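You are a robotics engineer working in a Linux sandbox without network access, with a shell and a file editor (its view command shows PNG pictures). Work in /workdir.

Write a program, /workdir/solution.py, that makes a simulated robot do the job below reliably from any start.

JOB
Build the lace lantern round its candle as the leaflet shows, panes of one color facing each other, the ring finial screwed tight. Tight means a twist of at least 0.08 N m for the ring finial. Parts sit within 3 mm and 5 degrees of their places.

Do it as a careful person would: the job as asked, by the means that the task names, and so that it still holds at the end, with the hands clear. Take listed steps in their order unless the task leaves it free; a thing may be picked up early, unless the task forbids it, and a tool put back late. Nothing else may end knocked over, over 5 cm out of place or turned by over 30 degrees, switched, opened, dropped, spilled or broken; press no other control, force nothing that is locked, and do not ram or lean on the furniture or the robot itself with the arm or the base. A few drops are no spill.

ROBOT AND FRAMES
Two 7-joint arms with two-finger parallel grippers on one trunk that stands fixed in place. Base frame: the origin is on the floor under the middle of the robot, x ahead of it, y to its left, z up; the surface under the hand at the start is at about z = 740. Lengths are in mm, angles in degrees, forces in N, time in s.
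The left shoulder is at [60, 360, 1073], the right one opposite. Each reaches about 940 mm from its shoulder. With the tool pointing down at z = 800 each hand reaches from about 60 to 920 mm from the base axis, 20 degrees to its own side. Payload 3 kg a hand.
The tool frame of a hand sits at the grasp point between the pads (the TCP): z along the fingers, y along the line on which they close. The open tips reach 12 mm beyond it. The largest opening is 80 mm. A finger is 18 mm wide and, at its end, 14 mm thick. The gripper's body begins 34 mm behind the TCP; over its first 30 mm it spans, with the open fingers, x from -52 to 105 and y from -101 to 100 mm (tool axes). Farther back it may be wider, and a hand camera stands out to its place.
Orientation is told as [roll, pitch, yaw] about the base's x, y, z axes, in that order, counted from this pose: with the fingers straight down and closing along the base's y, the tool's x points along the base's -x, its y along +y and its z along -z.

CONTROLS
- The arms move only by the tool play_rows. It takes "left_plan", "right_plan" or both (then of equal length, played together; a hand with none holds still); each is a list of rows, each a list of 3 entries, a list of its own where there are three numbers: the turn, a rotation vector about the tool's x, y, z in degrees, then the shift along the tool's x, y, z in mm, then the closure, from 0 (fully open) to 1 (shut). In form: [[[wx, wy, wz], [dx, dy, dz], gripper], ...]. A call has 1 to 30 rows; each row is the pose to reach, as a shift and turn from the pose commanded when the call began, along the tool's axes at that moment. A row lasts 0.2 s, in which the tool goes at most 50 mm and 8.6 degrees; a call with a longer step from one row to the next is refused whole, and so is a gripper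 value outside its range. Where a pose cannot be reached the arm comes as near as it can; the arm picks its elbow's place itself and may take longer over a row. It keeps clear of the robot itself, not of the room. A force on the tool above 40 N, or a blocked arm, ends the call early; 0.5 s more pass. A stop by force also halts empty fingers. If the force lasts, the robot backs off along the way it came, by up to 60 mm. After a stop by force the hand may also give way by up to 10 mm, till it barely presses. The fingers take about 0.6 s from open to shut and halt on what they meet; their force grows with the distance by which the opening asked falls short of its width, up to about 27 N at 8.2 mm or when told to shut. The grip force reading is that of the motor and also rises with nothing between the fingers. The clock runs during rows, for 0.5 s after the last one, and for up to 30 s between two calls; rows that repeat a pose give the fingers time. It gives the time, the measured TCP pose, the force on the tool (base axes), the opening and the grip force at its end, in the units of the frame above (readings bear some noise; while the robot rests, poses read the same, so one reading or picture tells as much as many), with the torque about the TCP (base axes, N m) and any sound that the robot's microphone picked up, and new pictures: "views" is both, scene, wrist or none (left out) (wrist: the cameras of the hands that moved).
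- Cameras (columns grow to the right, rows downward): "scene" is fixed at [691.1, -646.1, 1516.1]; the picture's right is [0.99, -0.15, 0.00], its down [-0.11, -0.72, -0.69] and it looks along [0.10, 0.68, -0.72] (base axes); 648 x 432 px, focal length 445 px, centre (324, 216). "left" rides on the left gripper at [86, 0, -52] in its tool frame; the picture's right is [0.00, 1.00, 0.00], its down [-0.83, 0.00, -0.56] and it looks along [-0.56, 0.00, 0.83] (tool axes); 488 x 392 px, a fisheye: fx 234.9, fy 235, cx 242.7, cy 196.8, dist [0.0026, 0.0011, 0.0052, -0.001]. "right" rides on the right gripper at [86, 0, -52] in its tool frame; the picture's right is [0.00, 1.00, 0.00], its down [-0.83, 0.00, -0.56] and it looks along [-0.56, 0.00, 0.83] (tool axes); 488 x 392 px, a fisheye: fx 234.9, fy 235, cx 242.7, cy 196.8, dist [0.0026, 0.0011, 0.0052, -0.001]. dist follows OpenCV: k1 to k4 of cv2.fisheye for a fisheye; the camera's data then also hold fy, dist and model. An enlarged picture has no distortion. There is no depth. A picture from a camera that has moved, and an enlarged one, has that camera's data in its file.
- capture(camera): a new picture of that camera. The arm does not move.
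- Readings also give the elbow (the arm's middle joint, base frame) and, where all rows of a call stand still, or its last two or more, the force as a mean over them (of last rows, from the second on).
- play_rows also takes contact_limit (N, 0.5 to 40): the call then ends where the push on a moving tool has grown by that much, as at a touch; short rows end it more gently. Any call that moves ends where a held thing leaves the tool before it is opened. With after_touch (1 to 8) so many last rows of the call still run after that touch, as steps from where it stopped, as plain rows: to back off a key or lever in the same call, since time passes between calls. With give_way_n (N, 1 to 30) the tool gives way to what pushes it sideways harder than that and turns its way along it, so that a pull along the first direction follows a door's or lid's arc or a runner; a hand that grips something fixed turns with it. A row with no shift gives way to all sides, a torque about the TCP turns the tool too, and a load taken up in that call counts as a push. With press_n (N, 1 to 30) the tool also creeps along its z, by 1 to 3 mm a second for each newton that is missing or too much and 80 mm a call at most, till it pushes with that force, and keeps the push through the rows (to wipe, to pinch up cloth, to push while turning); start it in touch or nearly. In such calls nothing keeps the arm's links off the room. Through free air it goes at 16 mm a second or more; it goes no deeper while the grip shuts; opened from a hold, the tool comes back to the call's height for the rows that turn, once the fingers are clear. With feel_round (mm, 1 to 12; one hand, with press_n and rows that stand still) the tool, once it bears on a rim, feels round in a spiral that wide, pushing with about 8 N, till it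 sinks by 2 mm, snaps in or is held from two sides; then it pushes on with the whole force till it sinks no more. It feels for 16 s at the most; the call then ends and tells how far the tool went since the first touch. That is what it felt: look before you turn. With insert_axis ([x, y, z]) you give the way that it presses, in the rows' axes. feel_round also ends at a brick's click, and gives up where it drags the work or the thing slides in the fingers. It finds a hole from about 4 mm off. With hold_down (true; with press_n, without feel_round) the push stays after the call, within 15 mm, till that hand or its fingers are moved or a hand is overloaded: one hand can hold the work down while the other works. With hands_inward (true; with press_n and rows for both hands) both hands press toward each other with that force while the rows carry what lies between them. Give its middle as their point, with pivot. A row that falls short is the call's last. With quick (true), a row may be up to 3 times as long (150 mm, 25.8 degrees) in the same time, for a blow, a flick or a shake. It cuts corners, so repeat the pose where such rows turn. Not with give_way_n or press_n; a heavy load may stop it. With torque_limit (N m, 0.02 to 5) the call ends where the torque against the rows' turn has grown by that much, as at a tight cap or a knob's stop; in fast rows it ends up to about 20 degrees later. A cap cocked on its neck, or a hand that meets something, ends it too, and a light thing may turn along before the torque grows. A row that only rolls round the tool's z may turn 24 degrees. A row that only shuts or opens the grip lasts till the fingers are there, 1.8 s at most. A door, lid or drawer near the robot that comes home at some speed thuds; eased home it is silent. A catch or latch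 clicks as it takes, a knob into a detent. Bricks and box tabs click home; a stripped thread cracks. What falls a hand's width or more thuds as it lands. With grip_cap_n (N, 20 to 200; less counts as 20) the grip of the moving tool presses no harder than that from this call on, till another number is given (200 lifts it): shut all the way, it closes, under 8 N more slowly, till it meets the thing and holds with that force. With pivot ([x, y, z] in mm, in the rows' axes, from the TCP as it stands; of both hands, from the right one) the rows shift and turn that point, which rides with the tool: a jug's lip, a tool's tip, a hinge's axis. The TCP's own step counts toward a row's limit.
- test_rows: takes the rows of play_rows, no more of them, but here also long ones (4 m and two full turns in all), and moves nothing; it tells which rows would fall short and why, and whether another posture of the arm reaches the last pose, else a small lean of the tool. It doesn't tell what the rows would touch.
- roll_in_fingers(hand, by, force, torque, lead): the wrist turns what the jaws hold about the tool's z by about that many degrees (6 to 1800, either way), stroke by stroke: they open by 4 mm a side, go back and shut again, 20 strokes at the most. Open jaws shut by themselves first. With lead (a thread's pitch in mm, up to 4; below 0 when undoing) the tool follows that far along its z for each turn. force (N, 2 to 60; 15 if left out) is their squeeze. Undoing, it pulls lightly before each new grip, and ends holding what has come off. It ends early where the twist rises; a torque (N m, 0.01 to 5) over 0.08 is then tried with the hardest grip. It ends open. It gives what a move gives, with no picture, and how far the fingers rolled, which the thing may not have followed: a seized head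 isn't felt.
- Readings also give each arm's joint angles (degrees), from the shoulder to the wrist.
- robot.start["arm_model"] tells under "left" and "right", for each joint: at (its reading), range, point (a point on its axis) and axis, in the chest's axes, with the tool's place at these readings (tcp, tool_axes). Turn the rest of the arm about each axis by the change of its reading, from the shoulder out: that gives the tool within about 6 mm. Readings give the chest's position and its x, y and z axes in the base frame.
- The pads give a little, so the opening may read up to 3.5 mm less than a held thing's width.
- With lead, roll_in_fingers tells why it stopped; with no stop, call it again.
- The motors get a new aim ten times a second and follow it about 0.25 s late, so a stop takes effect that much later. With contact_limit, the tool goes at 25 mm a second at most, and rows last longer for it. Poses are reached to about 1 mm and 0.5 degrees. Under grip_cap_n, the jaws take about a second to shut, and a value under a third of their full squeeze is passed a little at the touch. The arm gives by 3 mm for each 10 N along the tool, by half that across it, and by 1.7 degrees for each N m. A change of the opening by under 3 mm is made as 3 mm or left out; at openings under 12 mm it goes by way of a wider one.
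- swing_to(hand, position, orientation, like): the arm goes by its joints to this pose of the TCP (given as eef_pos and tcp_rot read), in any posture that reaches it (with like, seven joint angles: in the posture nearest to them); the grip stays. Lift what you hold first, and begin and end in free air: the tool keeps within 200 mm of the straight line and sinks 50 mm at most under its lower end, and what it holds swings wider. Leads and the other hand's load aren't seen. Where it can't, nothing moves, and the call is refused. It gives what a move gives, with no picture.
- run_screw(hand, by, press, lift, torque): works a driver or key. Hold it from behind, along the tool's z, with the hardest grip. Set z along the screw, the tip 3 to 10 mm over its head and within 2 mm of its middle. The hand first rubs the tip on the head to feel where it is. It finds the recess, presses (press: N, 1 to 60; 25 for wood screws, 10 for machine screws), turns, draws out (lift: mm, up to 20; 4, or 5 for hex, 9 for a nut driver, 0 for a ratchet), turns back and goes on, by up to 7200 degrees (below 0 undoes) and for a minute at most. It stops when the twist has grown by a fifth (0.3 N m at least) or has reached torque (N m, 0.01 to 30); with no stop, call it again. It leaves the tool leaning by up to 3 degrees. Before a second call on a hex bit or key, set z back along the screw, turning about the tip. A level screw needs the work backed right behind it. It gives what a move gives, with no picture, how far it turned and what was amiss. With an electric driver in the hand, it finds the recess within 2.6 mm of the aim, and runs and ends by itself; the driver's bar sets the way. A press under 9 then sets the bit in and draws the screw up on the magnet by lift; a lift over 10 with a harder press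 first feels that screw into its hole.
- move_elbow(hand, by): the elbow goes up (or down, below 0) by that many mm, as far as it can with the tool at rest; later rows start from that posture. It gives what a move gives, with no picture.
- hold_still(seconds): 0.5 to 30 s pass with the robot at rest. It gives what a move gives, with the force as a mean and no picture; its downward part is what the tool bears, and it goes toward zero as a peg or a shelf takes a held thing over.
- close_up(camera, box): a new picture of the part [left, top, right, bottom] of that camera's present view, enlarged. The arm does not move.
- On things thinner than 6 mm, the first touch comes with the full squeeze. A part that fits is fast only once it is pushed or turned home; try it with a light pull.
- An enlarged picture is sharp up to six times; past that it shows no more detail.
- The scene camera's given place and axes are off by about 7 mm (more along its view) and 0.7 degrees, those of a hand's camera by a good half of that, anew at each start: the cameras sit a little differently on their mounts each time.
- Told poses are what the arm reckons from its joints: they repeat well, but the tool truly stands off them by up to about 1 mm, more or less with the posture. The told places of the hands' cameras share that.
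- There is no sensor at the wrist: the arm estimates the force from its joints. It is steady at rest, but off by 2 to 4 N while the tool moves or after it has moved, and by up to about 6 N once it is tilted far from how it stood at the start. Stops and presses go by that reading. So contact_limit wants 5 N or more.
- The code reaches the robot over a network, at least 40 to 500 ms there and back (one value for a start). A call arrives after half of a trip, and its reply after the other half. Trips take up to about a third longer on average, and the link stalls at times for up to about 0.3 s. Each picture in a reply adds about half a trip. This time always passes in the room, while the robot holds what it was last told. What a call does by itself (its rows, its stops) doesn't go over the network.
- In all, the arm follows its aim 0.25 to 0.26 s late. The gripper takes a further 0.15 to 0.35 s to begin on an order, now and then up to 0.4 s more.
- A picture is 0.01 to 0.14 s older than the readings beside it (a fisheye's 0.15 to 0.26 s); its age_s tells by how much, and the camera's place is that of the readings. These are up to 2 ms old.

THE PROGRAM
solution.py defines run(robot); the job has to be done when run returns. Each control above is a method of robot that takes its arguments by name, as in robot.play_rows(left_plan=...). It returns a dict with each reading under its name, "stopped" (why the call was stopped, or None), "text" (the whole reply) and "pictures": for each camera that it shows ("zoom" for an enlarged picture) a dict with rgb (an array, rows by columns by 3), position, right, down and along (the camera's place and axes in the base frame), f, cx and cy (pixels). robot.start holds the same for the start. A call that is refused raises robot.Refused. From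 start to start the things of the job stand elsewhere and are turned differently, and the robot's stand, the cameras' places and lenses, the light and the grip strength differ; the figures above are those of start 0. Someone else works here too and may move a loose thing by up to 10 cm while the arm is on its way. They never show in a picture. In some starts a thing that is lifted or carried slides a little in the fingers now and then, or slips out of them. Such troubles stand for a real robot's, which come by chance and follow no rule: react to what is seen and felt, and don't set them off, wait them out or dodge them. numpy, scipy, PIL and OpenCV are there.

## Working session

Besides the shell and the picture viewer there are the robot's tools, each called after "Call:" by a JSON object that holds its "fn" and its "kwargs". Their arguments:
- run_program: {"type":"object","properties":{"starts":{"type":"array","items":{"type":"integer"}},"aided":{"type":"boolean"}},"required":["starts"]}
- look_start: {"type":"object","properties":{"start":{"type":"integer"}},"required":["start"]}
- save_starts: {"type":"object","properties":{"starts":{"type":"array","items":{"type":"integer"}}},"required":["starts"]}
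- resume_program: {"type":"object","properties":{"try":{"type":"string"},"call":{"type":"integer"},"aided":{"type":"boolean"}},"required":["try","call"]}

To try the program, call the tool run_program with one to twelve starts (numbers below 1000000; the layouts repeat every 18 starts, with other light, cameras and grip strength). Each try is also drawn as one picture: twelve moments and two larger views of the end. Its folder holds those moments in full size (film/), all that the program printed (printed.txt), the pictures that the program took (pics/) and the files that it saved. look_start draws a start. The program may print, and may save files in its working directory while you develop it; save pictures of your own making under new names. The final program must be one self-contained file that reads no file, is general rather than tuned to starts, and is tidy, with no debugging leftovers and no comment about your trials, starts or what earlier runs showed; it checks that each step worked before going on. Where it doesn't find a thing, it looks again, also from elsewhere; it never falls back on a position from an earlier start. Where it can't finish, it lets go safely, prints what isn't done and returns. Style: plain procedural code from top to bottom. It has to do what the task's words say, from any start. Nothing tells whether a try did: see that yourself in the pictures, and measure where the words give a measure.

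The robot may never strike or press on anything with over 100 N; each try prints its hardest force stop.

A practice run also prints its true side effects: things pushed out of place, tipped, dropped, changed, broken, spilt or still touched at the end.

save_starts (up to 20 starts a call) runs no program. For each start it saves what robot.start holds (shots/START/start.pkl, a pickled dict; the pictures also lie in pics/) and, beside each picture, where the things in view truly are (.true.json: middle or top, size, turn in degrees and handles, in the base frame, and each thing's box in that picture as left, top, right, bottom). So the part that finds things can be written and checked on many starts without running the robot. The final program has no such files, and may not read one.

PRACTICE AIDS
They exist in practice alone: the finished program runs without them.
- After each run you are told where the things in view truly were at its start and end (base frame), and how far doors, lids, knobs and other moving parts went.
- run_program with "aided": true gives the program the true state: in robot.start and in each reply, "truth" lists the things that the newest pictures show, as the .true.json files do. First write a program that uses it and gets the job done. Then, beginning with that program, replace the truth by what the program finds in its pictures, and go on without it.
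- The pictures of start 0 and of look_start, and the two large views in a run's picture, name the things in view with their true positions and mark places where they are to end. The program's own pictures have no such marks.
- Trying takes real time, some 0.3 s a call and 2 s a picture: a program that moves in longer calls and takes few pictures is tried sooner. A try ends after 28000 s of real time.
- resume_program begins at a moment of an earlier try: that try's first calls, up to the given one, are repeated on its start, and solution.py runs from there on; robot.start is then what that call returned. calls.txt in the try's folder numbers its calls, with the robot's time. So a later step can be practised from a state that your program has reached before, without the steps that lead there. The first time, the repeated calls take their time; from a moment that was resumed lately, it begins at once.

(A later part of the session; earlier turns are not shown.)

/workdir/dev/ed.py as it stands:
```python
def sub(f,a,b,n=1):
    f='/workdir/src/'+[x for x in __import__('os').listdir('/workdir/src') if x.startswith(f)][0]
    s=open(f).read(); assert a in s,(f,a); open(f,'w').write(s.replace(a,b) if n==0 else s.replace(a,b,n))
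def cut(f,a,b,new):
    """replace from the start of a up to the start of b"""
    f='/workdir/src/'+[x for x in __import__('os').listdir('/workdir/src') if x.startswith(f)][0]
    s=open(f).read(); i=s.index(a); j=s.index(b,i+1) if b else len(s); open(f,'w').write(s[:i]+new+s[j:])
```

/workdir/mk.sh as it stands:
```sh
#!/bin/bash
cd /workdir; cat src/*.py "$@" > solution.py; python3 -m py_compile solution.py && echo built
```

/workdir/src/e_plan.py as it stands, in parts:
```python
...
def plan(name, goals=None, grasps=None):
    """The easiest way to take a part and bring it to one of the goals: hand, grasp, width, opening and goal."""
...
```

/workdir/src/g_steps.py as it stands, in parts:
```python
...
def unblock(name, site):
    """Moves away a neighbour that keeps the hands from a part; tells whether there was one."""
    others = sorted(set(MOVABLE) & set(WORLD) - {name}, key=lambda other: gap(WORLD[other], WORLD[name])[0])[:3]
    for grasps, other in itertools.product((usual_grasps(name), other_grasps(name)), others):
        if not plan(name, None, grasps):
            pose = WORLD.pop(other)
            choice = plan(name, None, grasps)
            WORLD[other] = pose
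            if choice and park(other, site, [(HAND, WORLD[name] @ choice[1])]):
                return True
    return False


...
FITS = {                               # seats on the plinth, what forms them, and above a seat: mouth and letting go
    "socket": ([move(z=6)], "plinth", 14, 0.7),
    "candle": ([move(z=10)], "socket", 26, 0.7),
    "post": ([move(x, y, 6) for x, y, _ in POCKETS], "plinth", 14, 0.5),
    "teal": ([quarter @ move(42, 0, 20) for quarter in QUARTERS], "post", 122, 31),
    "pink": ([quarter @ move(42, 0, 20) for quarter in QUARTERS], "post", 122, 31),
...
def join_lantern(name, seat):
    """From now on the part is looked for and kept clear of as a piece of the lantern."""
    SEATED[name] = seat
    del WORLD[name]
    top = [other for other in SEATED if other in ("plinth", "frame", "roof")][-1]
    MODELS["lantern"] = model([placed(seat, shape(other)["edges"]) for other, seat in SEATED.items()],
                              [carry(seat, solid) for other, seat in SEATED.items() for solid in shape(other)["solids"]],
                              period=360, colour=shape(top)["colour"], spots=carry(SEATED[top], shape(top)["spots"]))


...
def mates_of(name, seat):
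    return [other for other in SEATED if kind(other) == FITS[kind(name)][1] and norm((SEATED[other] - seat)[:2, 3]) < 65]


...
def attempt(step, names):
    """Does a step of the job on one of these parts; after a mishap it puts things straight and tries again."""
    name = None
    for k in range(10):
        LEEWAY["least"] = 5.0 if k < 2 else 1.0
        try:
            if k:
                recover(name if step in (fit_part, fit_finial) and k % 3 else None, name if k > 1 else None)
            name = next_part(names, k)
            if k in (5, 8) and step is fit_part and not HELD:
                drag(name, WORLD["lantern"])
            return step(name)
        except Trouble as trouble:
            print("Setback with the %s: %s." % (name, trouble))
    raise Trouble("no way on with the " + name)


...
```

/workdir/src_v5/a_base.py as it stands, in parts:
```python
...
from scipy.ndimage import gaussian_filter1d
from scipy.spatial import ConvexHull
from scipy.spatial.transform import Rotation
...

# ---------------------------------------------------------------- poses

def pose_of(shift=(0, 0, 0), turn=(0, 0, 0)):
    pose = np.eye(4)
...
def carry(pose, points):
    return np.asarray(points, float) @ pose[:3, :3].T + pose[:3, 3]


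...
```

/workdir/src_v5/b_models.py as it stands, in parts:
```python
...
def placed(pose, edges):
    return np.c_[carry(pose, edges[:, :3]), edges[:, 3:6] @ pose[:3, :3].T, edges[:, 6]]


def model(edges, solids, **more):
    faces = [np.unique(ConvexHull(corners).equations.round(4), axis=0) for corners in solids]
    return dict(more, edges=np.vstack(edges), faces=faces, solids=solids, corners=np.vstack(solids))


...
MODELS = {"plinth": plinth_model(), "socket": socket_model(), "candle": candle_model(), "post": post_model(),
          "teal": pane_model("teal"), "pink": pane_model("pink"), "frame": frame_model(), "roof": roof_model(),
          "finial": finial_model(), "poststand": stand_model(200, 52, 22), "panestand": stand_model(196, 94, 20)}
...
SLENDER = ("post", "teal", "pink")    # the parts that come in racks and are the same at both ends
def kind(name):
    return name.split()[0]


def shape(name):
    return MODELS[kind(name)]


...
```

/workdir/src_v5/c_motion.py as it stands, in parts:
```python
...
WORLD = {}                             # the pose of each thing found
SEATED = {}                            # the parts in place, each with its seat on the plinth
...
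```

```bash
cd /workdir; cat > /tmp/e3.py <<'E'
exec(open('/workdir/dev/ed.py').read())
sub('g','''        if not plan(name, None, grasps):
            pose = WORLD.pop(other)''','''        if kind(name) not in SLENDER or not plan(name, None, grasps):
            pose = WORLD.pop(other)''')
sub('g','"""Moves away a neighbour that keeps the hands from a part; tells whether there was one."""','"""Moves away a neighbour that keeps the hands from a part or takes up its room; tells whether there was one."""')
sub('g','''    MODELS["lantern"] = model([placed(seat, shape(other)["edges"]) for other, seat in SEATED.items()],
                              [carry(seat, solid) for other, seat in SEATED.items() for solid in shape(other)["solids"]],
                              period=360, colour=shape(top)["colour"], spots=carry(SEATED[top], shape(top)["spots"]))''',
'''    edges = [placed(seat, shape(other)["edges"]) for other, seat in SEATED.items()]
    solids = [carry(seat, solid) for other, seat in SEATED.items() for solid in shape(other)["solids"]]
    MODELS["lantern"] = model(edges, solids, period=360, colour=shape(top)["colour"],
                              spots=carry(SEATED[top], shape(top)["spots"]))''')
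sub('g','''    return [other for other in SEATED if kind(other) == FITS[kind(name)][1] and norm((SEATED[other] - seat)[:2, 3]) < 65]''',
'''    return [other for other, pose in SEATED.items()
            if kind(other) == FITS[kind(name)][1] and norm((pose - seat)[:2, 3]) < 65]''')
sub('a','import ConvexHull','import ConvexHull, QhullError')
sub('a','''

# ---------------------------------------------------------------- poses''','''

MISHAPS = (Trouble, ValueError, QhullError)     # a picture that shows nothing of use ends in one of the last two


# ---------------------------------------------------------------- poses''')
sub('g','except Trouble as trouble','except MISHAPS as trouble',0)
E
python3 /tmp/e3.py; ./mk.sh; (dev/py t4.py 13 5 1 11 $(seq 100 117) > /tmp/d1.txt 2>&1 &) ; dev/py t4.py $(seq 118 141) > /tmp/d2.txt 2>&1; sleep 30; cat /tmp/d1.txt | head -4 | cut -c1-250; cat /tmp/d1.txt /tmp/d2.txt | grep -c OK;  cat /tmp/d1.txt /tmp/d2.txt | grep -v OK | cut -c1-250
```

```text
built
13 [664.  44.] 180 PARK fi:r12/9 [ 797. -101.] pl:l0/70 PARK no PARK no PARK ro:l0/59 [760. 200.] PARK no PARK fi:r0/17 [653. -98.] PARK so:r21/19 [780. -80.] so:r0/28 ca:l0/121 fr:l0/101 ro:l0/85 fi:r12/170 OK 68.5
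5 [696.  12.] 12 PARK ro:r0/105 [ 700. -140.] PARK fi:r0/112 [ 643. -249.] pl:l0/42 PARK so:r27/6 [ 820. -140.] so:r0/10 ca:l0/65 fr:l0/63 ro:r0/67 fi:r0/199 OK 17.4
1 [ 648. -100.] -72 PARK no pl:r0/64 so:r10/34 ca:l30/18 PARK no fr:l0/83 ro:r0/46 PARK fi:l12/41 [819. 145.] fi:l12/43 OK 12.8
11 [ 648. -100.] -72 PARK fi:r0/59 [ 788. -218.] pl:r0/59 so:r30/39 PARK ca:l45/9 [860. 300.] ca:l10/33 fr:l0/83 ro:r0/160 fi:r12/45 OK 17.1
45
139 [688. -44.] 96 PARK no pl:r0/33 PARK so:r24/8 [ 800. -180.] so:r0/39 ca:r0/100 PARK no fr:l0/92 ro:r0/100 PARK no TIGHT PARK no NONE finial 54.6
```

```bash
cd /workdir; ./mk.sh dev/dbg.py; (python3 dev/mock.py 0 5 2>&1 | tail -4 | cut -c1-200) & (P=0.04 python3 dev/mock.py 2 7 9 2>&1 | grep -vE "Setback" | tail -12 | cut -c1-200); wait; ./mk.sh; awk 'length>120{print FILENAME":"FNR": "length}' src/*.py; tail -15 solution.py
```

```text
built
367 calls 14 s
== layout 5
[397] The lantern is built and its finial is tight.
399 calls 30 s
[747] The lantern is built and its finial is tight.
748 calls 20 s
== layout 9
  hunted plinth err [ 69. -80.   0.] yaw 17.0 tilt 0.0/90
  hunted plinth err [ 69. -80.   0.] yaw 17.0 tilt 0.0/90
  hunted plinth err [ 69. -80.   0.] yaw 17.0 tilt 0.0/90
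  hunted plinth err [ 69. -80.   0.] yaw 17.0 tilt 0.0/90
  hunted plinth err [ 69. -80.   0.] yaw 17.0 tilt 0.0/90
  hunted finial err [ -52.  -100.   206.6] yaw 7.5 tilt 0.0/90
  hunted finial err [ -52.  -100.   205.7] yaw 37.5 tilt 0.0/90
[942] The lantern is built and its finial is tight.
943 calls 27 s
built
         (fit_part, ["frame"]), (fit_part, ["roof"]), (fit_finial, ["finial"])]


def run(robot):
    wake(robot)
    try:
        survey()
        for step, names in STEPS:
            attempt(step, names)
        print("The lantern is built and its finial is tight.")
    except MISHAPS as trouble:
        undone = {name: 0 for step, names in STEPS if step is not keep_handy for name in names if name not in SEATED}
        print("Stopped: %s. Not fitted: %s." % (trouble, ", ".join(undone)))
        free_hands()
    withdraw()
```

Call:
{"fn": "run_program", "kwargs": {"starts": [100,101,102,103,104,105,106,107,108,109,110,111]}}

```text
start 100: the program ran to its end; ended at 734 s after 438 calls; force stops 0; side effects: none; picture: runs/044_start100/film.png
truly, at the start (base frame, mm): lantern plinth middle [789.0, -11.0, 750.0], turned -99.0 degrees; candle socket middle [863.0, -146.0, 755.0], turned 95.0 degrees; votive candle middle [828.0, 213.0, 764.0], turned -126.0 degrees; grooved post middle [722.0, 307.0, 814.0], turned -62.0 degrees; grooved post middle [676.0, 282.0, 814.0], turned -62.0 degrees; grooved post middle [630.0, 258.0, 814.0], turned -62.0 degrees; grooved post middle [584.0, 234.0, 814.0], turned -62.0 degrees; pink lace pane middle [787.0, -324.0, 799.0], turned -94.0 degrees; teal lace pane middle [735.0, -320.0, 799.0], turned -94.0 degrees; teal lace pane middle [839.0, -328.0, 799.0], turned -94.0 degrees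; pink lace pane middle [890.0, -331.0, 799.0], turned -94.0 degrees; crown frame middle [672.0, 120.0, 749.0], turned -72.0 degrees; lantern roof middle [713.0, -175.0, 770.0], turned -96.0 degrees; ring finial middle [607.0, -68.0, 747.0], turned -96.0 degrees; green satin spool middle [514.0, 650.0, 774.0], turned 11.0 degrees; red satin spool middle [525.0, 597.0, 774.0], turned -169.0 degrees
truly, at the end (base frame, mm): lantern plinth middle [688.0, -20.0, 750.0], turned -91.0 degrees; candle socket middle [688.0, -21.0, 761.0], turned -34.0 degrees; votive candle middle [689.0, -20.0, 774.0], turned 120.0 degrees; grooved post middle [729.0, -64.0, 814.0], turned -2.0 degrees; grooved post middle [645.0, -62.0, 814.0], turned 179.0 degrees; grooved post middle [647.0, 23.0, 814.0], turned 178.0 degrees; grooved post middle [731.0, 20.0, 814.0], turned 178.0 degrees; teal lace pane middle [690.0, 21.0, 814.0], turned 178.0 degrees; teal lace pane middle [687.0, -63.0, 814.0], turned 179.0 degrees; pink lace pane middle [646.0, -19.0, 814.0], turned 89.0 degrees; crown frame middle [688.0, -21.0, 879.0], turned 178.0 degrees; lantern roof middle [688.0, -21.0, 909.0], turned -92.0 degrees; ring finial middle [688.0, -21.0, 953.0], turned 88.0 degrees; purple satin spool middle [535.0, 544.0, 774.0], turned 11.0 degrees; post stand middle [653.0, 270.0, 751.0], turned 28.0 degrees; red satin spool middle [525.0, 597.0, 774.0], turned -169.0 degrees
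The lantern is built and its finial is tight.

start 101: the program ran to its end; ended at 902 s after 468 calls; force stops 0; side effects: none; picture: runs/044_start101/film.png
truly, at the start (base frame, mm): lantern plinth middle [781.0, -76.0, 750.0], turned -99.0 degrees; candle socket middle [877.0, -278.0, 755.0], turned -97.0 degrees; votive candle middle [931.0, 212.0, 764.0], turned -78.0 degrees; grooved post middle [768.0, 141.0, 814.0], turned -98.0 degrees; grooved post middle [716.0, 148.0, 814.0], turned -98.0 degrees; grooved post middle [665.0, 154.0, 814.0], turned -98.0 degrees; grooved post middle [613.0, 161.0, 814.0], turned -98.0 degrees; pink lace pane middle [761.0, -413.0, 799.0], turned -93.0 degrees; teal lace pane middle [709.0, -411.0, 799.0], turned -93.0 degrees; teal lace pane middle [813.0, -416.0, 799.0], turned -93.0 degrees; pink lace pane middle [865.0, -418.0, 799.0], turned -93.0 degrees; crown frame middle [639.0, 34.0, 749.0], turned -74.0 degrees; lantern roof middle [656.0, -276.0, 770.0], turned 179.0 degrees; ring finial middle [605.0, -138.0, 747.0], turned -5.0 degrees; post stand middle [690.0, 151.0, 751.0], turned -8.0 degrees; purple satin spool middle [535.0, 473.0, 774.0], turned 11.0 degrees
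truly, at the end (base frame, mm): lantern plinth middle [650.0, -101.0, 750.0], turned -72.0 degrees; candle socket middle [650.0, -101.0, 761.0], turned -169.0 degrees; votive candle middle [939.0, 194.0, 764.0], turned -73.0 degrees; grooved post middle [768.0, 141.0, 814.0], turned -98.0 degrees; grooved post middle [716.0, 148.0, 814.0], turned -98.0 degrees; grooved post middle [665.0, 154.0, 814.0], turned -98.0 degrees; grooved post middle [613.0, 161.0, 814.0], turned -98.0 degrees; pink lace pane middle [761.0, -413.0, 799.0], turned -93.0 degrees; teal lace pane middle [709.0, -411.0, 799.0], turned -93.0 degrees; teal lace pane middle [813.0, -416.0, 799.0], turned -93.0 degrees; pink lace pane middle [865.0, -418.0, 799.0], turned -93.0 degrees; crown frame middle [639.0, 34.0, 749.0], turned -74.0 degrees; lantern roof middle [686.0, -276.0, 770.0], turned 179.0 degrees; ring finial middle [779.0, -200.0, 747.0], turned -152.0 degrees; purple satin spool middle [535.0, 473.0, 774.0], turned 11.0 degrees; red satin spool middle [525.0, 526.0, 774.0], turned -169.0 degrees
Setback with the candle: the fingers missed the candle.
Setback with the candle: the fingers missed the candle.
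Setback with the candle: the fingers missed the candle.
Setback with the candle: the fingers missed the candle.
Setback with the candle: the fingers missed the candle.
Setback with the candle: the fingers missed the candle.
Setback with the candle: no hand gets at the candle.
Setback with the candle: no hand gets at the candle.
Setback with the candle: no hand gets at the candle.
Setback with the candle: the fingers missed the candle.
Stopped: no way on with the candle. Not fitted: candle, post 0, post 1, post 2, post 3, teal 0, pink 0, teal 1, pink 1, frame, roof, finial.

start 102: the program ran to its end; ended at 802 s after 464 calls; force stops 0; side effects: none; picture: runs/044_start102/film.png
truly, at the start (base frame, mm): lantern plinth middle [737.0, 57.0, 750.0], turned 55.0 degrees; candle socket middle [847.0, -30.0, 755.0], turned 49.0 degrees; votive candle middle [762.0, 306.0, 764.0], turned 129.0 degrees; grooved post middle [744.0, 397.0, 814.0], turned -76.0 degrees; grooved post middle [693.0, 385.0, 814.0], turned -76.0 degrees; grooved post middle [643.0, 373.0, 814.0], turned -76.0 degrees; grooved post middle [592.0, 360.0, 814.0], turned -76.0 degrees; pink lace pane middle [759.0, -205.0, 799.0], turned -83.0 degrees; teal lace pane middle [707.0, -211.0, 799.0], turned -83.0 degrees; teal lace pane middle [810.0, -198.0, 799.0], turned -83.0 degrees; pink lace pane middle [862.0, -191.0, 799.0], turned -83.0 degrees; crown frame middle [640.0, 243.0, 749.0], turned -55.0 degrees; lantern roof middle [665.0, -81.0, 770.0], turned -42.0 degrees; ring finial middle [613.0, 32.0, 747.0], turned 127.0 degrees; red satin spool middle [525.0, 738.0, 774.0], turned -169.0 degrees; purple satin spool middle [535.0, 685.0, 774.0], turned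 11.0 degrees
truly, at the end (base frame, mm): lantern plinth middle [656.0, 79.0, 750.0], turned 67.0 degrees; candle socket middle [656.0, 79.0, 761.0], turned -27.0 degrees; votive candle middle [656.0, 79.0, 774.0], turned -48.0 degrees; grooved post middle [711.0, 101.0, 814.0], turned 156.0 degrees; grooved post middle [633.0, 134.0, 814.0], turned 156.0 degrees; grooved post middle [678.0, 24.0, 814.0], turned 157.0 degrees; grooved post middle [601.0, 56.0, 814.0], turned 156.0 degrees; pink lace pane middle [695.0, 62.0, 814.0], turned 67.0 degrees; teal lace pane middle [639.0, 40.0, 814.0], turned -23.0 degrees; teal lace pane middle [673.0, 118.0, 814.0], turned -23.0 degrees; pink lace pane middle [617.0, 95.0, 814.0], turned -113.0 degrees; crown frame middle [656.0, 79.0, 879.0], turned -23.0 degrees; lantern roof middle [656.0, 79.0, 909.0], turned -114.0 degrees; ring finial middle [656.0, 79.0, 953.0], turned 47.0 degrees; post stand middle [668.0, 379.0, 751.0], turned 14.0 degrees; leaf pair middle [737.0, -514.0, 745.0], turned -84.0 degrees
The lantern is built and its finial is tight.

start 103: the program ran to its end; ended at 904 s after 501 calls; force stops 0; side effects: none; picture: runs/044_start103/film.png
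truly, at the start (base frame, mm): lantern plinth middle [742.0, 91.0, 750.0], turned -103.0 degrees; candle socket middle [886.0, -106.0, 755.0], turned 14.0 degrees; votive candle middle [568.0, 38.0, 764.0], turned -126.0 degrees; grooved post middle [722.0, 376.0, 814.0], turned -77.0 degrees; grooved post middle [672.0, 364.0, 814.0], turned -77.0 degrees; grooved post middle [621.0, 352.0, 814.0], turned -77.0 degrees; grooved post middle [571.0, 339.0, 814.0], turned -77.0 degrees; pink lace pane middle [751.0, -220.0, 799.0], turned -92.0 degrees; teal lace pane middle [699.0, -219.0, 799.0], turned -92.0 degrees; teal lace pane middle [803.0, -222.0, 799.0], turned -92.0 degrees; pink lace pane middle [855.0, -223.0, 799.0], turned -92.0 degrees; crown frame middle [603.0, 210.0, 749.0], turned -74.0 degrees; lantern roof middle [654.0, -88.0, 770.0], turned -88.0 degrees; ring finial middle [831.0, -34.0, 747.0], turned 100.0 degrees; post stand middle [647.0, 358.0, 751.0], turned 13.0 degrees; purple satin spool middle [499.0, 650.0, 774.0], turned 11.0 degrees
truly, at the end (base frame, mm): lantern plinth middle [663.0, 52.0, 750.0], turned -23.0 degrees; candle socket middle [662.0, 51.0, 761.0], turned 145.0 degrees; votive candle middle [663.0, 52.0, 774.0], turned 131.0 degrees; grooved post middle [718.0, 74.0, 814.0], turned 157.0 degrees; grooved post middle [641.0, 107.0, 814.0], turned -24.0 degrees; grooved post middle [685.0, -3.0, 814.0], turned 157.0 degrees; grooved post middle [608.0, 30.0, 814.0], turned 156.0 degrees; pink lace pane middle [624.0, 68.0, 814.0], turned 67.0 degrees; teal lace pane middle [680.0, 91.0, 814.0], turned 157.0 degrees; teal lace pane middle [646.0, 13.0, 814.0], turned 157.0 degrees; pink lace pane middle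 [701.0, 35.0, 814.0], turned -113.0 degrees; crown frame middle [663.0, 52.0, 879.0], turned -23.0 degrees; lantern roof middle [663.0, 52.0, 909.0], turned -114.0 degrees; ring finial middle [663.0, 52.0, 953.0], turned 76.0 degrees; post stand middle [647.0, 358.0, 751.0], turned 13.0 degrees; leaf pair middle [702.0, -550.0, 745.0], turned -84.0 degrees
Setback with the post 2: the left hand was stopped on its way: stopped in row 5 (left hand): the held thing left the tool; the commanded pose is now the measured one.
The lantern is built and its finial is tight.

start 104: the program ran to its end; ended at 757 s after 443 calls; force stops 0; side effects: none; picture: runs/044_start104/film.png
truly, at the start (base frame, mm): lantern plinth middle [749.0, -198.0, 750.0], turned -51.0 degrees; candle socket middle [937.0, -360.0, 755.0], turned -4.0 degrees; votive candle middle [730.0, 214.0, 764.0], turned 135.0 degrees; grooved post middle [742.0, 93.0, 814.0], turned -83.0 degrees; grooved post middle [690.0, 87.0, 814.0], turned -83.0 degrees; grooved post middle [639.0, 81.0, 814.0], turned -83.0 degrees; grooved post middle [587.0, 74.0, 814.0], turned -83.0 degrees; pink lace pane middle [741.0, -491.0, 799.0], turned -79.0 degrees; teal lace pane middle [690.0, -501.0, 799.0], turned -79.0 degrees; teal lace pane middle [792.0, -481.0, 799.0], turned -79.0 degrees; pink lace pane middle [843.0, -471.0, 799.0], turned -79.0 degrees; crown frame middle [640.0, -44.0, 749.0], turned -74.0 degrees; lantern roof middle [692.0, -353.0, 770.0], turned -83.0 degrees; ring finial middle [881.0, -265.0, 747.0], turned 97.0 degrees; green satin spool middle [514.0, 508.0, 774.0], turned 11.0 degrees; red satin spool middle [525.0, 455.0, 774.0], turned -169.0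 degrees
truly, at the end (base frame, mm): lantern plinth middle [632.0, -53.0, 750.0], turned 46.0 degrees; candle socket middle [632.0, -54.0, 761.0], turned 29.0 degrees; votive candle middle [632.0, -53.0, 774.0], turned -29.0 degrees; grooved post middle [692.0, -53.0, 814.0], turned 136.0 degrees; grooved post middle [632.0, 6.0, 814.0], turned 135.0 degrees; grooved post middle [633.0, -113.0, 814.0], turned 135.0 degrees; grooved post middle [573.0, -54.0, 814.0], turned 135.0 degrees; pink lace pane middle [603.0, -24.0, 814.0], turned -134.0 degrees; teal lace pane middle [662.0, -24.0, 814.0], turned -45.0 degrees; teal lace pane middle [603.0, -84.0, 814.0], turned -44.0 degrees; pink lace pane middle [663.0, -83.0, 814.0], turned -134.0 degrees; crown frame middle [632.0, -53.0, 879.0], turned 45.0 degrees; lantern roof middle [632.0, -53.0, 909.0], turned -46.0 degrees; ring finial middle [632.0, -53.0, 953.0], turned 53.0 degrees; spool dowel middle [723.0, 507.0, 759.0], turned -52.0 degrees; purple satin spool middle [535.0, 402.0, 774.0], turned 11.0 degrees
The lantern is built and its finial is tight.

start 105: the program ran to its end; ended at 996 s after 518 calls; force stops 0; side effects: none; picture: runs/044_start105/film.png
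truly, at the start (base frame, mm): lantern plinth middle [746.0, 39.0, 750.0], turned -72.0 degrees; candle socket middle [781.0, -114.0, 755.0], turned 132.0 degrees; votive candle middle [831.0, 189.0, 764.0], turned -88.0 degrees; grooved post middle [693.0, 308.0, 814.0], turned -107.0 degrees; grooved post middle [644.0, 324.0, 814.0], turned -107.0 degrees; grooved post middle [594.0, 339.0, 814.0], turned -107.0 degrees; grooved post middle [544.0, 355.0, 814.0], turned -107.0 degrees; pink lace pane middle [777.0, -311.0, 799.0], turned -43.0 degrees; teal lace pane middle [741.0, -349.0, 799.0], turned -43.0 degrees; teal lace pane middle [812.0, -273.0, 799.0], turned -43.0 degrees; pink lace pane middle [848.0, -235.0, 799.0], turned -43.0 degrees; crown frame middle [603.0, 140.0, 749.0], turned -74.0 degrees; lantern roof middle [656.0, -176.0, 770.0], turned -38.0 degrees; ring finial middle [585.0, -67.0, 747.0], turned -6.0 degrees; post stand middle [619.0, 332.0, 751.0], turned -17.0 degrees; pane stand middle [796.0, -290.0, 750.0], turned 47.0 degrees
truly, at the end (base frame, mm): lantern plinth middle [656.0, -18.0, 750.0], turned -29.0 degrees; candle socket middle [656.0, -19.0, 761.0], turned 18.0 degrees; votive candle middle [656.0, -19.0, 774.0], turned 150.0 degrees; grooved post middle [599.0, -35.0, 814.0], turned 151.0 degrees; grooved post middle [673.0, -75.0, 814.0], turned 151.0 degrees; grooved post middle [640.0, 39.0, 814.0], turned 151.0 degrees; grooved post middle [713.0, -2.0, 814.0], turned -119.0 degrees; pink lace pane middle [619.0, 2.0, 814.0], turned -118.0 degrees; teal lace pane middle [677.0, 19.0, 814.0], turned -29.0 degrees; teal lace pane middle [636.0, -55.0, 814.0], turned -28.0 degrees; pink lace pane middle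 [693.0, -39.0, 814.0], turned -119.0 degrees; crown frame middle [656.0, -18.0, 879.0], turned -119.0 degrees; lantern roof middle [656.0, -18.0, 909.0], turned -30.0 degrees; ring finial middle [656.0, -18.0, 953.0], turned -139.0 degrees; post stand middle [619.0, 332.0, 751.0], turned -17.0 degrees; lace frill middle [778.0, -553.0, 745.0], turned -79.0 degrees
Setback with the plinth: the left hand was stopped on its way: stopped in row 4 (left hand): the held thing left the tool; the commanded pose is now the measured one.
Setback with the frame: the frame is not where it should be.
The lantern is built and its finial is tight.

start 106: the program ran to its end; ended at 1057 s after 578 calls; force stops 0; side effects: none; picture: runs/044_start106/film.png
truly, at the start (base frame, mm): lantern plinth middle [730.0, 21.0, 750.0], turned -48.0 degrees; candle socket middle [844.0, -195.0, 755.0], turned -5.0 degrees; votive candle middle [735.0, 335.0, 764.0], turned -154.0 degrees; grooved post middle [701.0, 259.0, 814.0], turned -73.0 degrees; grooved post middle [652.0, 244.0, 814.0], turned -73.0 degrees; grooved post middle [602.0, 228.0, 814.0], turned -73.0 degrees; grooved post middle [553.0, 212.0, 814.0], turned -73.0 degrees; pink lace pane middle [705.0, -314.0, 799.0], turned -79.0 degrees; teal lace pane middle [654.0, -324.0, 799.0], turned -79.0 degrees; teal lace pane middle [756.0, -304.0, 799.0], turned -79.0 degrees; pink lace pane middle [807.0, -294.0, 799.0], turned -79.0 degrees; crown frame middle [601.0, 132.0, 749.0], turned -77.0 degrees; lantern roof middle [656.0, -176.0, 770.0], turned -83.0 degrees; ring finial middle [573.0, -59.0, 747.0], turned 126.0 degrees; post stand middle [627.0, 236.0, 751.0], turned 17.0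 degrees; pane stand middle [733.0, -309.0, 750.0], turned 11.0 degrees
truly, at the end (base frame, mm): lantern plinth middle [663.0, -35.0, 750.0], turned -29.0 degrees; candle socket middle [663.0, -35.0, 761.0], turned -164.0 degrees; votive candle middle [662.0, -34.0, 774.0], turned -130.0 degrees; grooved post middle [679.0, -92.0, 814.0], turned -29.0 degrees; grooved post middle [720.0, -19.0, 814.0], turned 150.0 degrees; grooved post middle [647.0, 22.0, 814.0], turned 151.0 degrees; grooved post middle [606.0, -51.0, 814.0], turned 150.0 degrees; pink lace pane middle [626.0, -14.0, 814.0], turned -119.0 degrees; teal lace pane middle [684.0, 2.0, 814.0], turned -30.0 degrees; teal lace pane middle [642.0, -72.0, 814.0], turned -29.0 degrees; pink lace pane middle [699.0, -56.0, 814.0], turned -119.0 degrees; crown frame middle [663.0, -35.0, 879.0], turned -119.0 degrees; lantern roof middle [663.0, -35.0, 909.0], turned -120.0 degrees; ring finial middle [663.0, -35.0, 953.0], turned 40.0 degrees; pane stand middle [733.0, -309.0, 750.0], turned 11.0 degrees; lace frill middle [778.0, -553.0, 745.0], turned -79.0 degrees
Setback with the socket: the socket is not where it should be.
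Setback with the candle: the left hand was stopped on its way: stopped in row 4 (left hand): the held thing left the tool; the commanded pose is now the measured one.
Setback with the candle: the candle is not where it should be.
The lantern is built and its finial is tight.

start 107: the program ran to its end; ended at 779 s after 466 calls; force stops 0; side effects: none; picture: runs/044_start107/film.png
truly, at the start (base frame, mm): lantern plinth middle [755.0, 26.0, 750.0], turned -65.0 degrees; candle socket middle [854.0, -84.0, 755.0], turned 31.0 degrees; votive candle middle [598.0, 45.0, 764.0], turned 2.0 degrees; grooved post middle [776.0, 378.0, 814.0], turned -79.0 degrees; grooved post middle [725.0, 368.0, 814.0], turned -79.0 degrees; grooved post middle [674.0, 358.0, 814.0], turned -79.0 degrees; grooved post middle [623.0, 348.0, 814.0], turned -79.0 degrees; pink lace pane middle [762.0, -273.0, 799.0], turned -78.0 degrees; teal lace pane middle [711.0, -284.0, 799.0], turned -78.0 degrees; teal lace pane middle [813.0, -263.0, 799.0], turned -78.0 degrees; pink lace pane middle [863.0, -252.0, 799.0], turned -78.0 degrees; crown frame middle [639.0, 175.0, 749.0], turned -74.0 degrees; lantern roof middle [692.0, -141.0, 770.0], turned -83.0 degrees; ring finial middle [637.0, -22.0, 747.0], turned 89.0 degrees; pane stand middle [789.0, -267.0, 750.0], turned 12.0 degrees; post stand middle [700.0, 363.0, 751.0], turned 11.0 degrees
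truly, at the end (base frame, mm): lantern plinth middle [694.0, 6.0, 750.0], turned -141.0 degrees; candle socket middle [694.0, 5.0, 761.0], turned -55.0 degrees; votive candle middle [694.0, 4.0, 774.0], turned -133.0 degrees; grooved post middle [688.0, -53.0, 814.0], turned 38.0 degrees; grooved post middle [753.0, 0.0, 814.0], turned 128.0 degrees; grooved post middle [700.0, 65.0, 814.0], turned 128.0 degrees; grooved post middle [635.0, 12.0, 814.0], turned 128.0 degrees; pink lace pane middle [720.0, -27.0, 814.0], turned 39.0 degrees; teal lace pane middle [661.0, -20.0, 814.0], turned -51.0 degrees; teal lace pane middle [727.0, 32.0, 814.0], turned -51.0 degrees; pink lace pane middle [668.0, 39.0, 814.0], turned 38.0 degrees; crown frame middle [694.0, 6.0, 879.0], turned -51.0 degrees; lantern roof middle [694.0, 6.0, 909.0], turned -142.0 degrees; ring finial middle [694.0, 6.0, 953.0], turned 29.0 degrees; post stand middle [700.0, 363.0, 751.0], turned 11.0 degrees; leaf pair middle [737.0, -585.0, 745.0], turned -84.0 degrees
The lantern is built and its finial is tight.

start 108: the program ran to its end; ended at 889 s after 445 calls; force stops 0; side effects: none; picture: runs/044_start108/film.png
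truly, at the start (base frame, mm): lantern plinth middle [769.0, -31.0, 750.0], turned -68.0 degrees; candle socket middle [878.0, -217.0, 755.0], turned -27.0 degrees; votive candle middle [789.0, 136.0, 764.0], turned 160.0 degrees; grooved post middle [796.0, 253.0, 814.0], turned -89.0 degrees; grooved post middle [744.0, 252.0, 814.0], turned -89.0 degrees; grooved post middle [692.0, 251.0, 814.0], turned -89.0 degrees; grooved post middle [640.0, 250.0, 814.0], turned -89.0 degrees; pink lace pane middle [765.0, -337.0, 799.0], turned -104.0 degrees; teal lace pane middle [715.0, -325.0, 799.0], turned -104.0 degrees; teal lace pane middle [816.0, -349.0, 799.0], turned -104.0 degrees; pink lace pane middle [866.0, -362.0, 799.0], turned -104.0 degrees; crown frame middle [639.0, 104.0, 749.0], turned -74.0 degrees; lantern roof middle [686.0, -206.0, 770.0], turned -82.0 degrees; ring finial middle [607.0, -38.0, 747.0], turned -113.0 degrees; post stand middle [718.0, 252.0, 751.0], turned 1.0 degrees; leaf pair middle [737.0, -656.0, 745.0], turned -84.0 degrees
truly, at the end (base frame, mm): lantern plinth middle [656.0, -52.0, 750.0], turned -104.0 degrees; candle socket middle [655.0, -53.0, 761.0], turned 39.0 degrees; votive candle middle [656.0, -53.0, 774.0], turned 104.0 degrees; grooved post middle [686.0, -103.0, 814.0], turned -105.0 degrees; grooved post middle [707.0, -22.0, 814.0], turned 165.0 degrees; grooved post middle [626.0, -1.0, 814.0], turned 165.0 degrees; grooved post middle [605.0, -83.0, 814.0], turned 165.0 degrees; pink lace pane middle [615.0, -41.0, 814.0], turned 76.0 degrees; teal lace pane middle [667.0, -11.0, 814.0], turned 166.0 degrees; teal lace pane middle [646.0, -93.0, 814.0], turned 166.0 degrees; pink lace pane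 middle [697.0, -63.0, 814.0], turned 76.0 degrees; crown frame middle [656.0, -52.0, 879.0], turned -15.0 degrees; lantern roof middle [656.0, -52.0, 909.0], turned -106.0 degrees; ring finial middle [656.0, -52.0, 953.0], turned 85.0 degrees; purple satin spool middle [535.0, 544.0, 774.0], turned 11.0 degrees; pane stand middle [793.0, -344.0, 750.0], turned -14.0 degrees
The lantern is built and its finial is tight.

start 109: the program ran to its end; ended at 724 s after 438 calls; force stops 0; side effects: none; picture: runs/044_start109/film.png
truly, at the start (base frame, mm): lantern plinth middle [782.0, -78.0, 750.0], turned -79.0 degrees; candle socket middle [847.0, -219.0, 755.0], turned -72.0 degrees; votive candle middle [900.0, 195.0, 764.0], turned 59.0 degrees; grooved post middle [705.0, 131.0, 814.0], turned -111.0 degrees; grooved post middle [656.0, 149.0, 814.0], turned -111.0 degrees; grooved post middle [608.0, 168.0, 814.0], turned -111.0 degrees; grooved post middle [559.0, 187.0, 814.0], turned -111.0 degrees; pink lace pane middle [743.0, -420.0, 799.0], turned -77.0 degrees; teal lace pane middle [692.0, -431.0, 799.0], turned -77.0 degrees; teal lace pane middle [794.0, -408.0, 799.0], turned -77.0 degrees; pink lace pane middle [844.0, -396.0, 799.0], turned -77.0 degrees; crown frame middle [639.0, 34.0, 749.0], turned -74.0 degrees; lantern roof middle [692.0, -282.0, 770.0], turned -83.0 degrees; ring finial middle [812.0, 114.0, 747.0], turned -16.0 degrees; post stand middle [632.0, 159.0, 751.0], turned -21.0 degrees; pane stand middle [771.0, -413.0, 750.0], turned 13.0 degrees
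truly, at the end (base frame, mm): lantern plinth middle [648.0, -102.0, 750.0], turned -98.0 degrees; candle socket middle [647.0, -102.0, 761.0], turned -39.0 degrees; votive candle middle [648.0, -102.0, 774.0], turned -9.0 degrees; grooved post middle [695.0, -66.0, 814.0], turned -9.0 degrees; grooved post middle [612.0, -54.0, 814.0], turned -8.0 degrees; grooved post middle [601.0, -137.0, 814.0], turned -9.0 degrees; grooved post middle [684.0, -149.0, 814.0], turned 171.0 degrees; pink lace pane middle [606.0, -96.0, 814.0], turned -98.0 degrees; teal lace pane middle [654.0, -60.0, 814.0], turned -8.0 degrees; teal lace pane middle [642.0, -143.0, 814.0], turned -8.0 degrees; pink lace pane middle [690.0, -108.0, 814.0], turned -98.0 degrees; crown frame middle [648.0, -102.0, 879.0], turned -8.0 degrees; lantern roof middle [648.0, -102.0, 909.0], turned 172.0 degrees; ring finial middle [648.0, -102.0, 953.0], turned 53.0 degrees; purple satin spool middle [535.0, 473.0, 774.0], turned 11.0 degrees; pane stand middle [771.0, -413.0, 750.0], turned 13.0 degrees
The lantern is built and its finial is tight.

start 110: the program ran to its end; ended at 890 s after 566 calls; force stops 0; side effects: none; picture: runs/044_start110/film.png
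truly, at the start (base frame, mm): lantern plinth middle [791.0, -119.0, 750.0], turned -111.0 degrees; candle socket middle [879.0, -254.0, 755.0], turned -59.0 degrees; votive candle middle [810.0, 133.0, 764.0], turned -31.0 degrees; grooved post middle [775.0, 226.0, 814.0], turned -84.0 degrees; grooved post middle [723.0, 220.0, 814.0], turned -84.0 degrees; grooved post middle [672.0, 215.0, 814.0], turned -84.0 degrees; grooved post middle [620.0, 209.0, 814.0], turned -84.0 degrees; pink lace pane middle [759.0, -415.0, 799.0], turned -85.0 degrees; teal lace pane middle [707.0, -420.0, 799.0], turned -85.0 degrees; teal lace pane middle [810.0, -410.0, 799.0], turned -85.0 degrees; pink lace pane middle [862.0, -406.0, 799.0], turned -85.0 degrees; crown frame middle [639.0, 34.0, 749.0], turned -74.0 degrees; lantern roof middle [686.0, -275.0, 770.0], turned -86.0 degrees; ring finial middle [603.0, -126.0, 747.0], turned -114.0 degrees; pane stand middle [787.0, -413.0, 750.0], turned 5.0 degrees; post stand middle [697.0, 218.0, 751.0], turned 6.0 degrees
truly, at the end (base frame, mm): lantern plinth middle [647.0, -101.0, 750.0], turned -125.0 degrees; candle socket middle [647.0, -100.0, 761.0], turned -42.0 degrees; votive candle middle [648.0, -99.0, 774.0], turned -138.0 degrees; grooved post middle [658.0, -159.0, 814.0], turned -125.0 degrees; grooved post middle [589.0, -111.0, 814.0], turned 145.0 degrees; grooved post middle [637.0, -42.0, 814.0], turned 145.0 degrees; grooved post middle [706.0, -90.0, 814.0], turned 144.0 degrees; pink lace pane middle [682.0, -125.0, 814.0], turned -125.0 degrees; teal lace pane middle [672.0, -66.0, 814.0], turned -35.0 degrees; teal lace pane middle [623.0, -135.0, 814.0], turned -35.0 degrees; pink lace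 pane middle [613.0, -76.0, 814.0], turned -125.0 degrees; crown frame middle [647.0, -101.0, 879.0], turned -125.0 degrees; lantern roof middle [647.0, -101.0, 909.0], turned 54.0 degrees; ring finial middle [647.0, -101.0, 953.0], turned 144.0 degrees; purple satin spool middle [535.0, 473.0, 774.0], turned 11.0 degrees; red satin spool middle [525.0, 526.0, 774.0], turned -169.0 degrees
Setback with the finial: the lantern is not where it stood.
Setback with the finial: the lantern is not where it stood.
The lantern is built and its finial is tight.

start 111: the program ran to its end; ended at 927 s after 478 calls; force stops 0; side effects: none; picture: runs/044_start111/film.png
truly, at the start (base frame, mm): lantern plinth middle [767.0, -117.0, 750.0], turned -47.0 degrees; candle socket middle [851.0, -227.0, 755.0], turned 78.0 degrees; votive candle middle [792.0, 133.0, 764.0], turned 34.0 degrees; grooved post middle [735.0, 186.0, 814.0], turned -65.0 degrees; grooved post middle [688.0, 164.0, 814.0], turned -65.0 degrees; grooved post middle [640.0, 142.0, 814.0], turned -65.0 degrees; grooved post middle [593.0, 120.0, 814.0], turned -65.0 degrees; pink lace pane middle [783.0, -421.0, 799.0], turned -54.0 degrees; teal lace pane middle [741.0, -451.0, 799.0], turned -54.0 degrees; teal lace pane middle [825.0, -390.0, 799.0], turned -54.0 degrees; pink lace pane middle [867.0, -359.0, 799.0], turned -54.0 degrees; crown frame middle [663.0, 42.0, 749.0], turned -43.0 degrees; lantern roof middle [693.0, -276.0, 770.0], turned -63.0 degrees; ring finial middle [610.0, -173.0, 747.0], turned -22.0 degrees; post stand middle [664.0, 153.0, 751.0], turned 25.0 degrees; pane stand middle [806.0, -404.0, 750.0], turned 36.0 degrees
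truly, at the end (base frame, mm): lantern plinth middle [649.0, -110.0, 750.0], turned -39.0 degrees; candle socket middle [649.0, -110.0, 761.0], turned 73.0 degrees; votive candle middle [649.0, -110.0, 774.0], turned -17.0 degrees; grooved post middle [655.0, -169.0, 814.0], turned 141.0 degrees; grooved post middle [708.0, -103.0, 814.0], turned 141.0 degrees; grooved post middle [590.0, -116.0, 814.0], turned 140.0 degrees; grooved post middle [643.0, -50.0, 814.0], turned 140.0 degrees; pink lace pane middle [616.0, -83.0, 814.0], turned -129.0 degrees; teal lace pane middle [676.0, -77.0, 814.0], turned -39.0 degrees; teal lace pane middle [622.0, -143.0, 814.0], turned -39.0 degrees; pink lace pane middle [682.0, -137.0, 814.0], turned -129.0 degrees; crown frame middle [649.0, -110.0, 879.0], turned -39.0 degrees; lantern roof middle [649.0, -110.0, 909.0], turned -130.0 degrees; ring finial middle [649.0, -110.0, 953.0], turned 51.0 degrees; purple satin spool middle [535.0, 473.0, 774.0], turned 11.0 degrees; red satin spool middle [525.0, 526.0, 774.0], turned -169.0 degrees
Setback with the post 3: the left hand was stopped on its way: stopped in row 5 (left hand): the held thing left the tool; the commanded pose is now the measured one.
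The lantern is built and its finial is tight.
```

```bash
cd /workdir; cp solution.py dev/clean_044.py; rm -rf src_v6; cp -r src src_v6; ls runs/044_start101 runs/044_start101/film; ls runs/044_start101/pics | wc -l; sed -n 85,135p runs/044_start101/calls.txt | cut -c1-200
```

```text
runs/044_start101:
calls.txt
film
film.png
pics
printed.txt
solution.py

runs/044_start101/film:
00_0s.png
01_53s.png
02_86s.png
03_121s.png
04_154s.png
05_204s.png
06_268s.png
07_343s.png
08_439s.png
09_579s.png
10_747s.png
11_902s.png
536
85 185.0 s play_rows
86 187.0 s play_rows
87 188.7 s play_rows
88 189.9 s play_rows
89 191.9 s play_rows
90 198.5 s play_rows
91 201.8 s play_rows
92 204.0 s play_rows
93 204.1 s close_up
94 204.2 s close_up
95 204.4 s close_up
96 204.9 s close_up
97 205.2 s close_up
98 205.6 s close_up
99 205.9 s close_up
100 206.2 s close_up
101 206.5 s close_up
102 206.8 s close_up
103 207.1 s close_up
104 207.3 s close_up
105 207.6 s close_up
106 207.9 s close_up
107 208.2 s close_up
108 210.4 s play_rows
109 212.5 s play_rows
110 212.7 s close_up
111 212.9 s close_up
112 213.0 s close_up
113 216.1 s play_rows
114 218.7 s play_rows
115 218.8 s close_up
116 219.0 s close_up
117 219.1 s close_up
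118 231.2 s play_rows
119 234.6 s play_rows
120 234.8 s close_up
121 237.5 s play_rows
122 237.6 s close_up
123 239.9 s play_rows
124 240.0 s close_up
125 254.7 s play_rows
126 260.7 s play_rows
127 263.8 s play_rows
128 263.9 s close_up
129 265.2 s play_rows
130 265.3 s close_up
131 266.3 s play_rows
132 268.4 s play_rows
133 270.1 s play_rows
134 272.2 s play_rows
135 274.2 s play_rows
```

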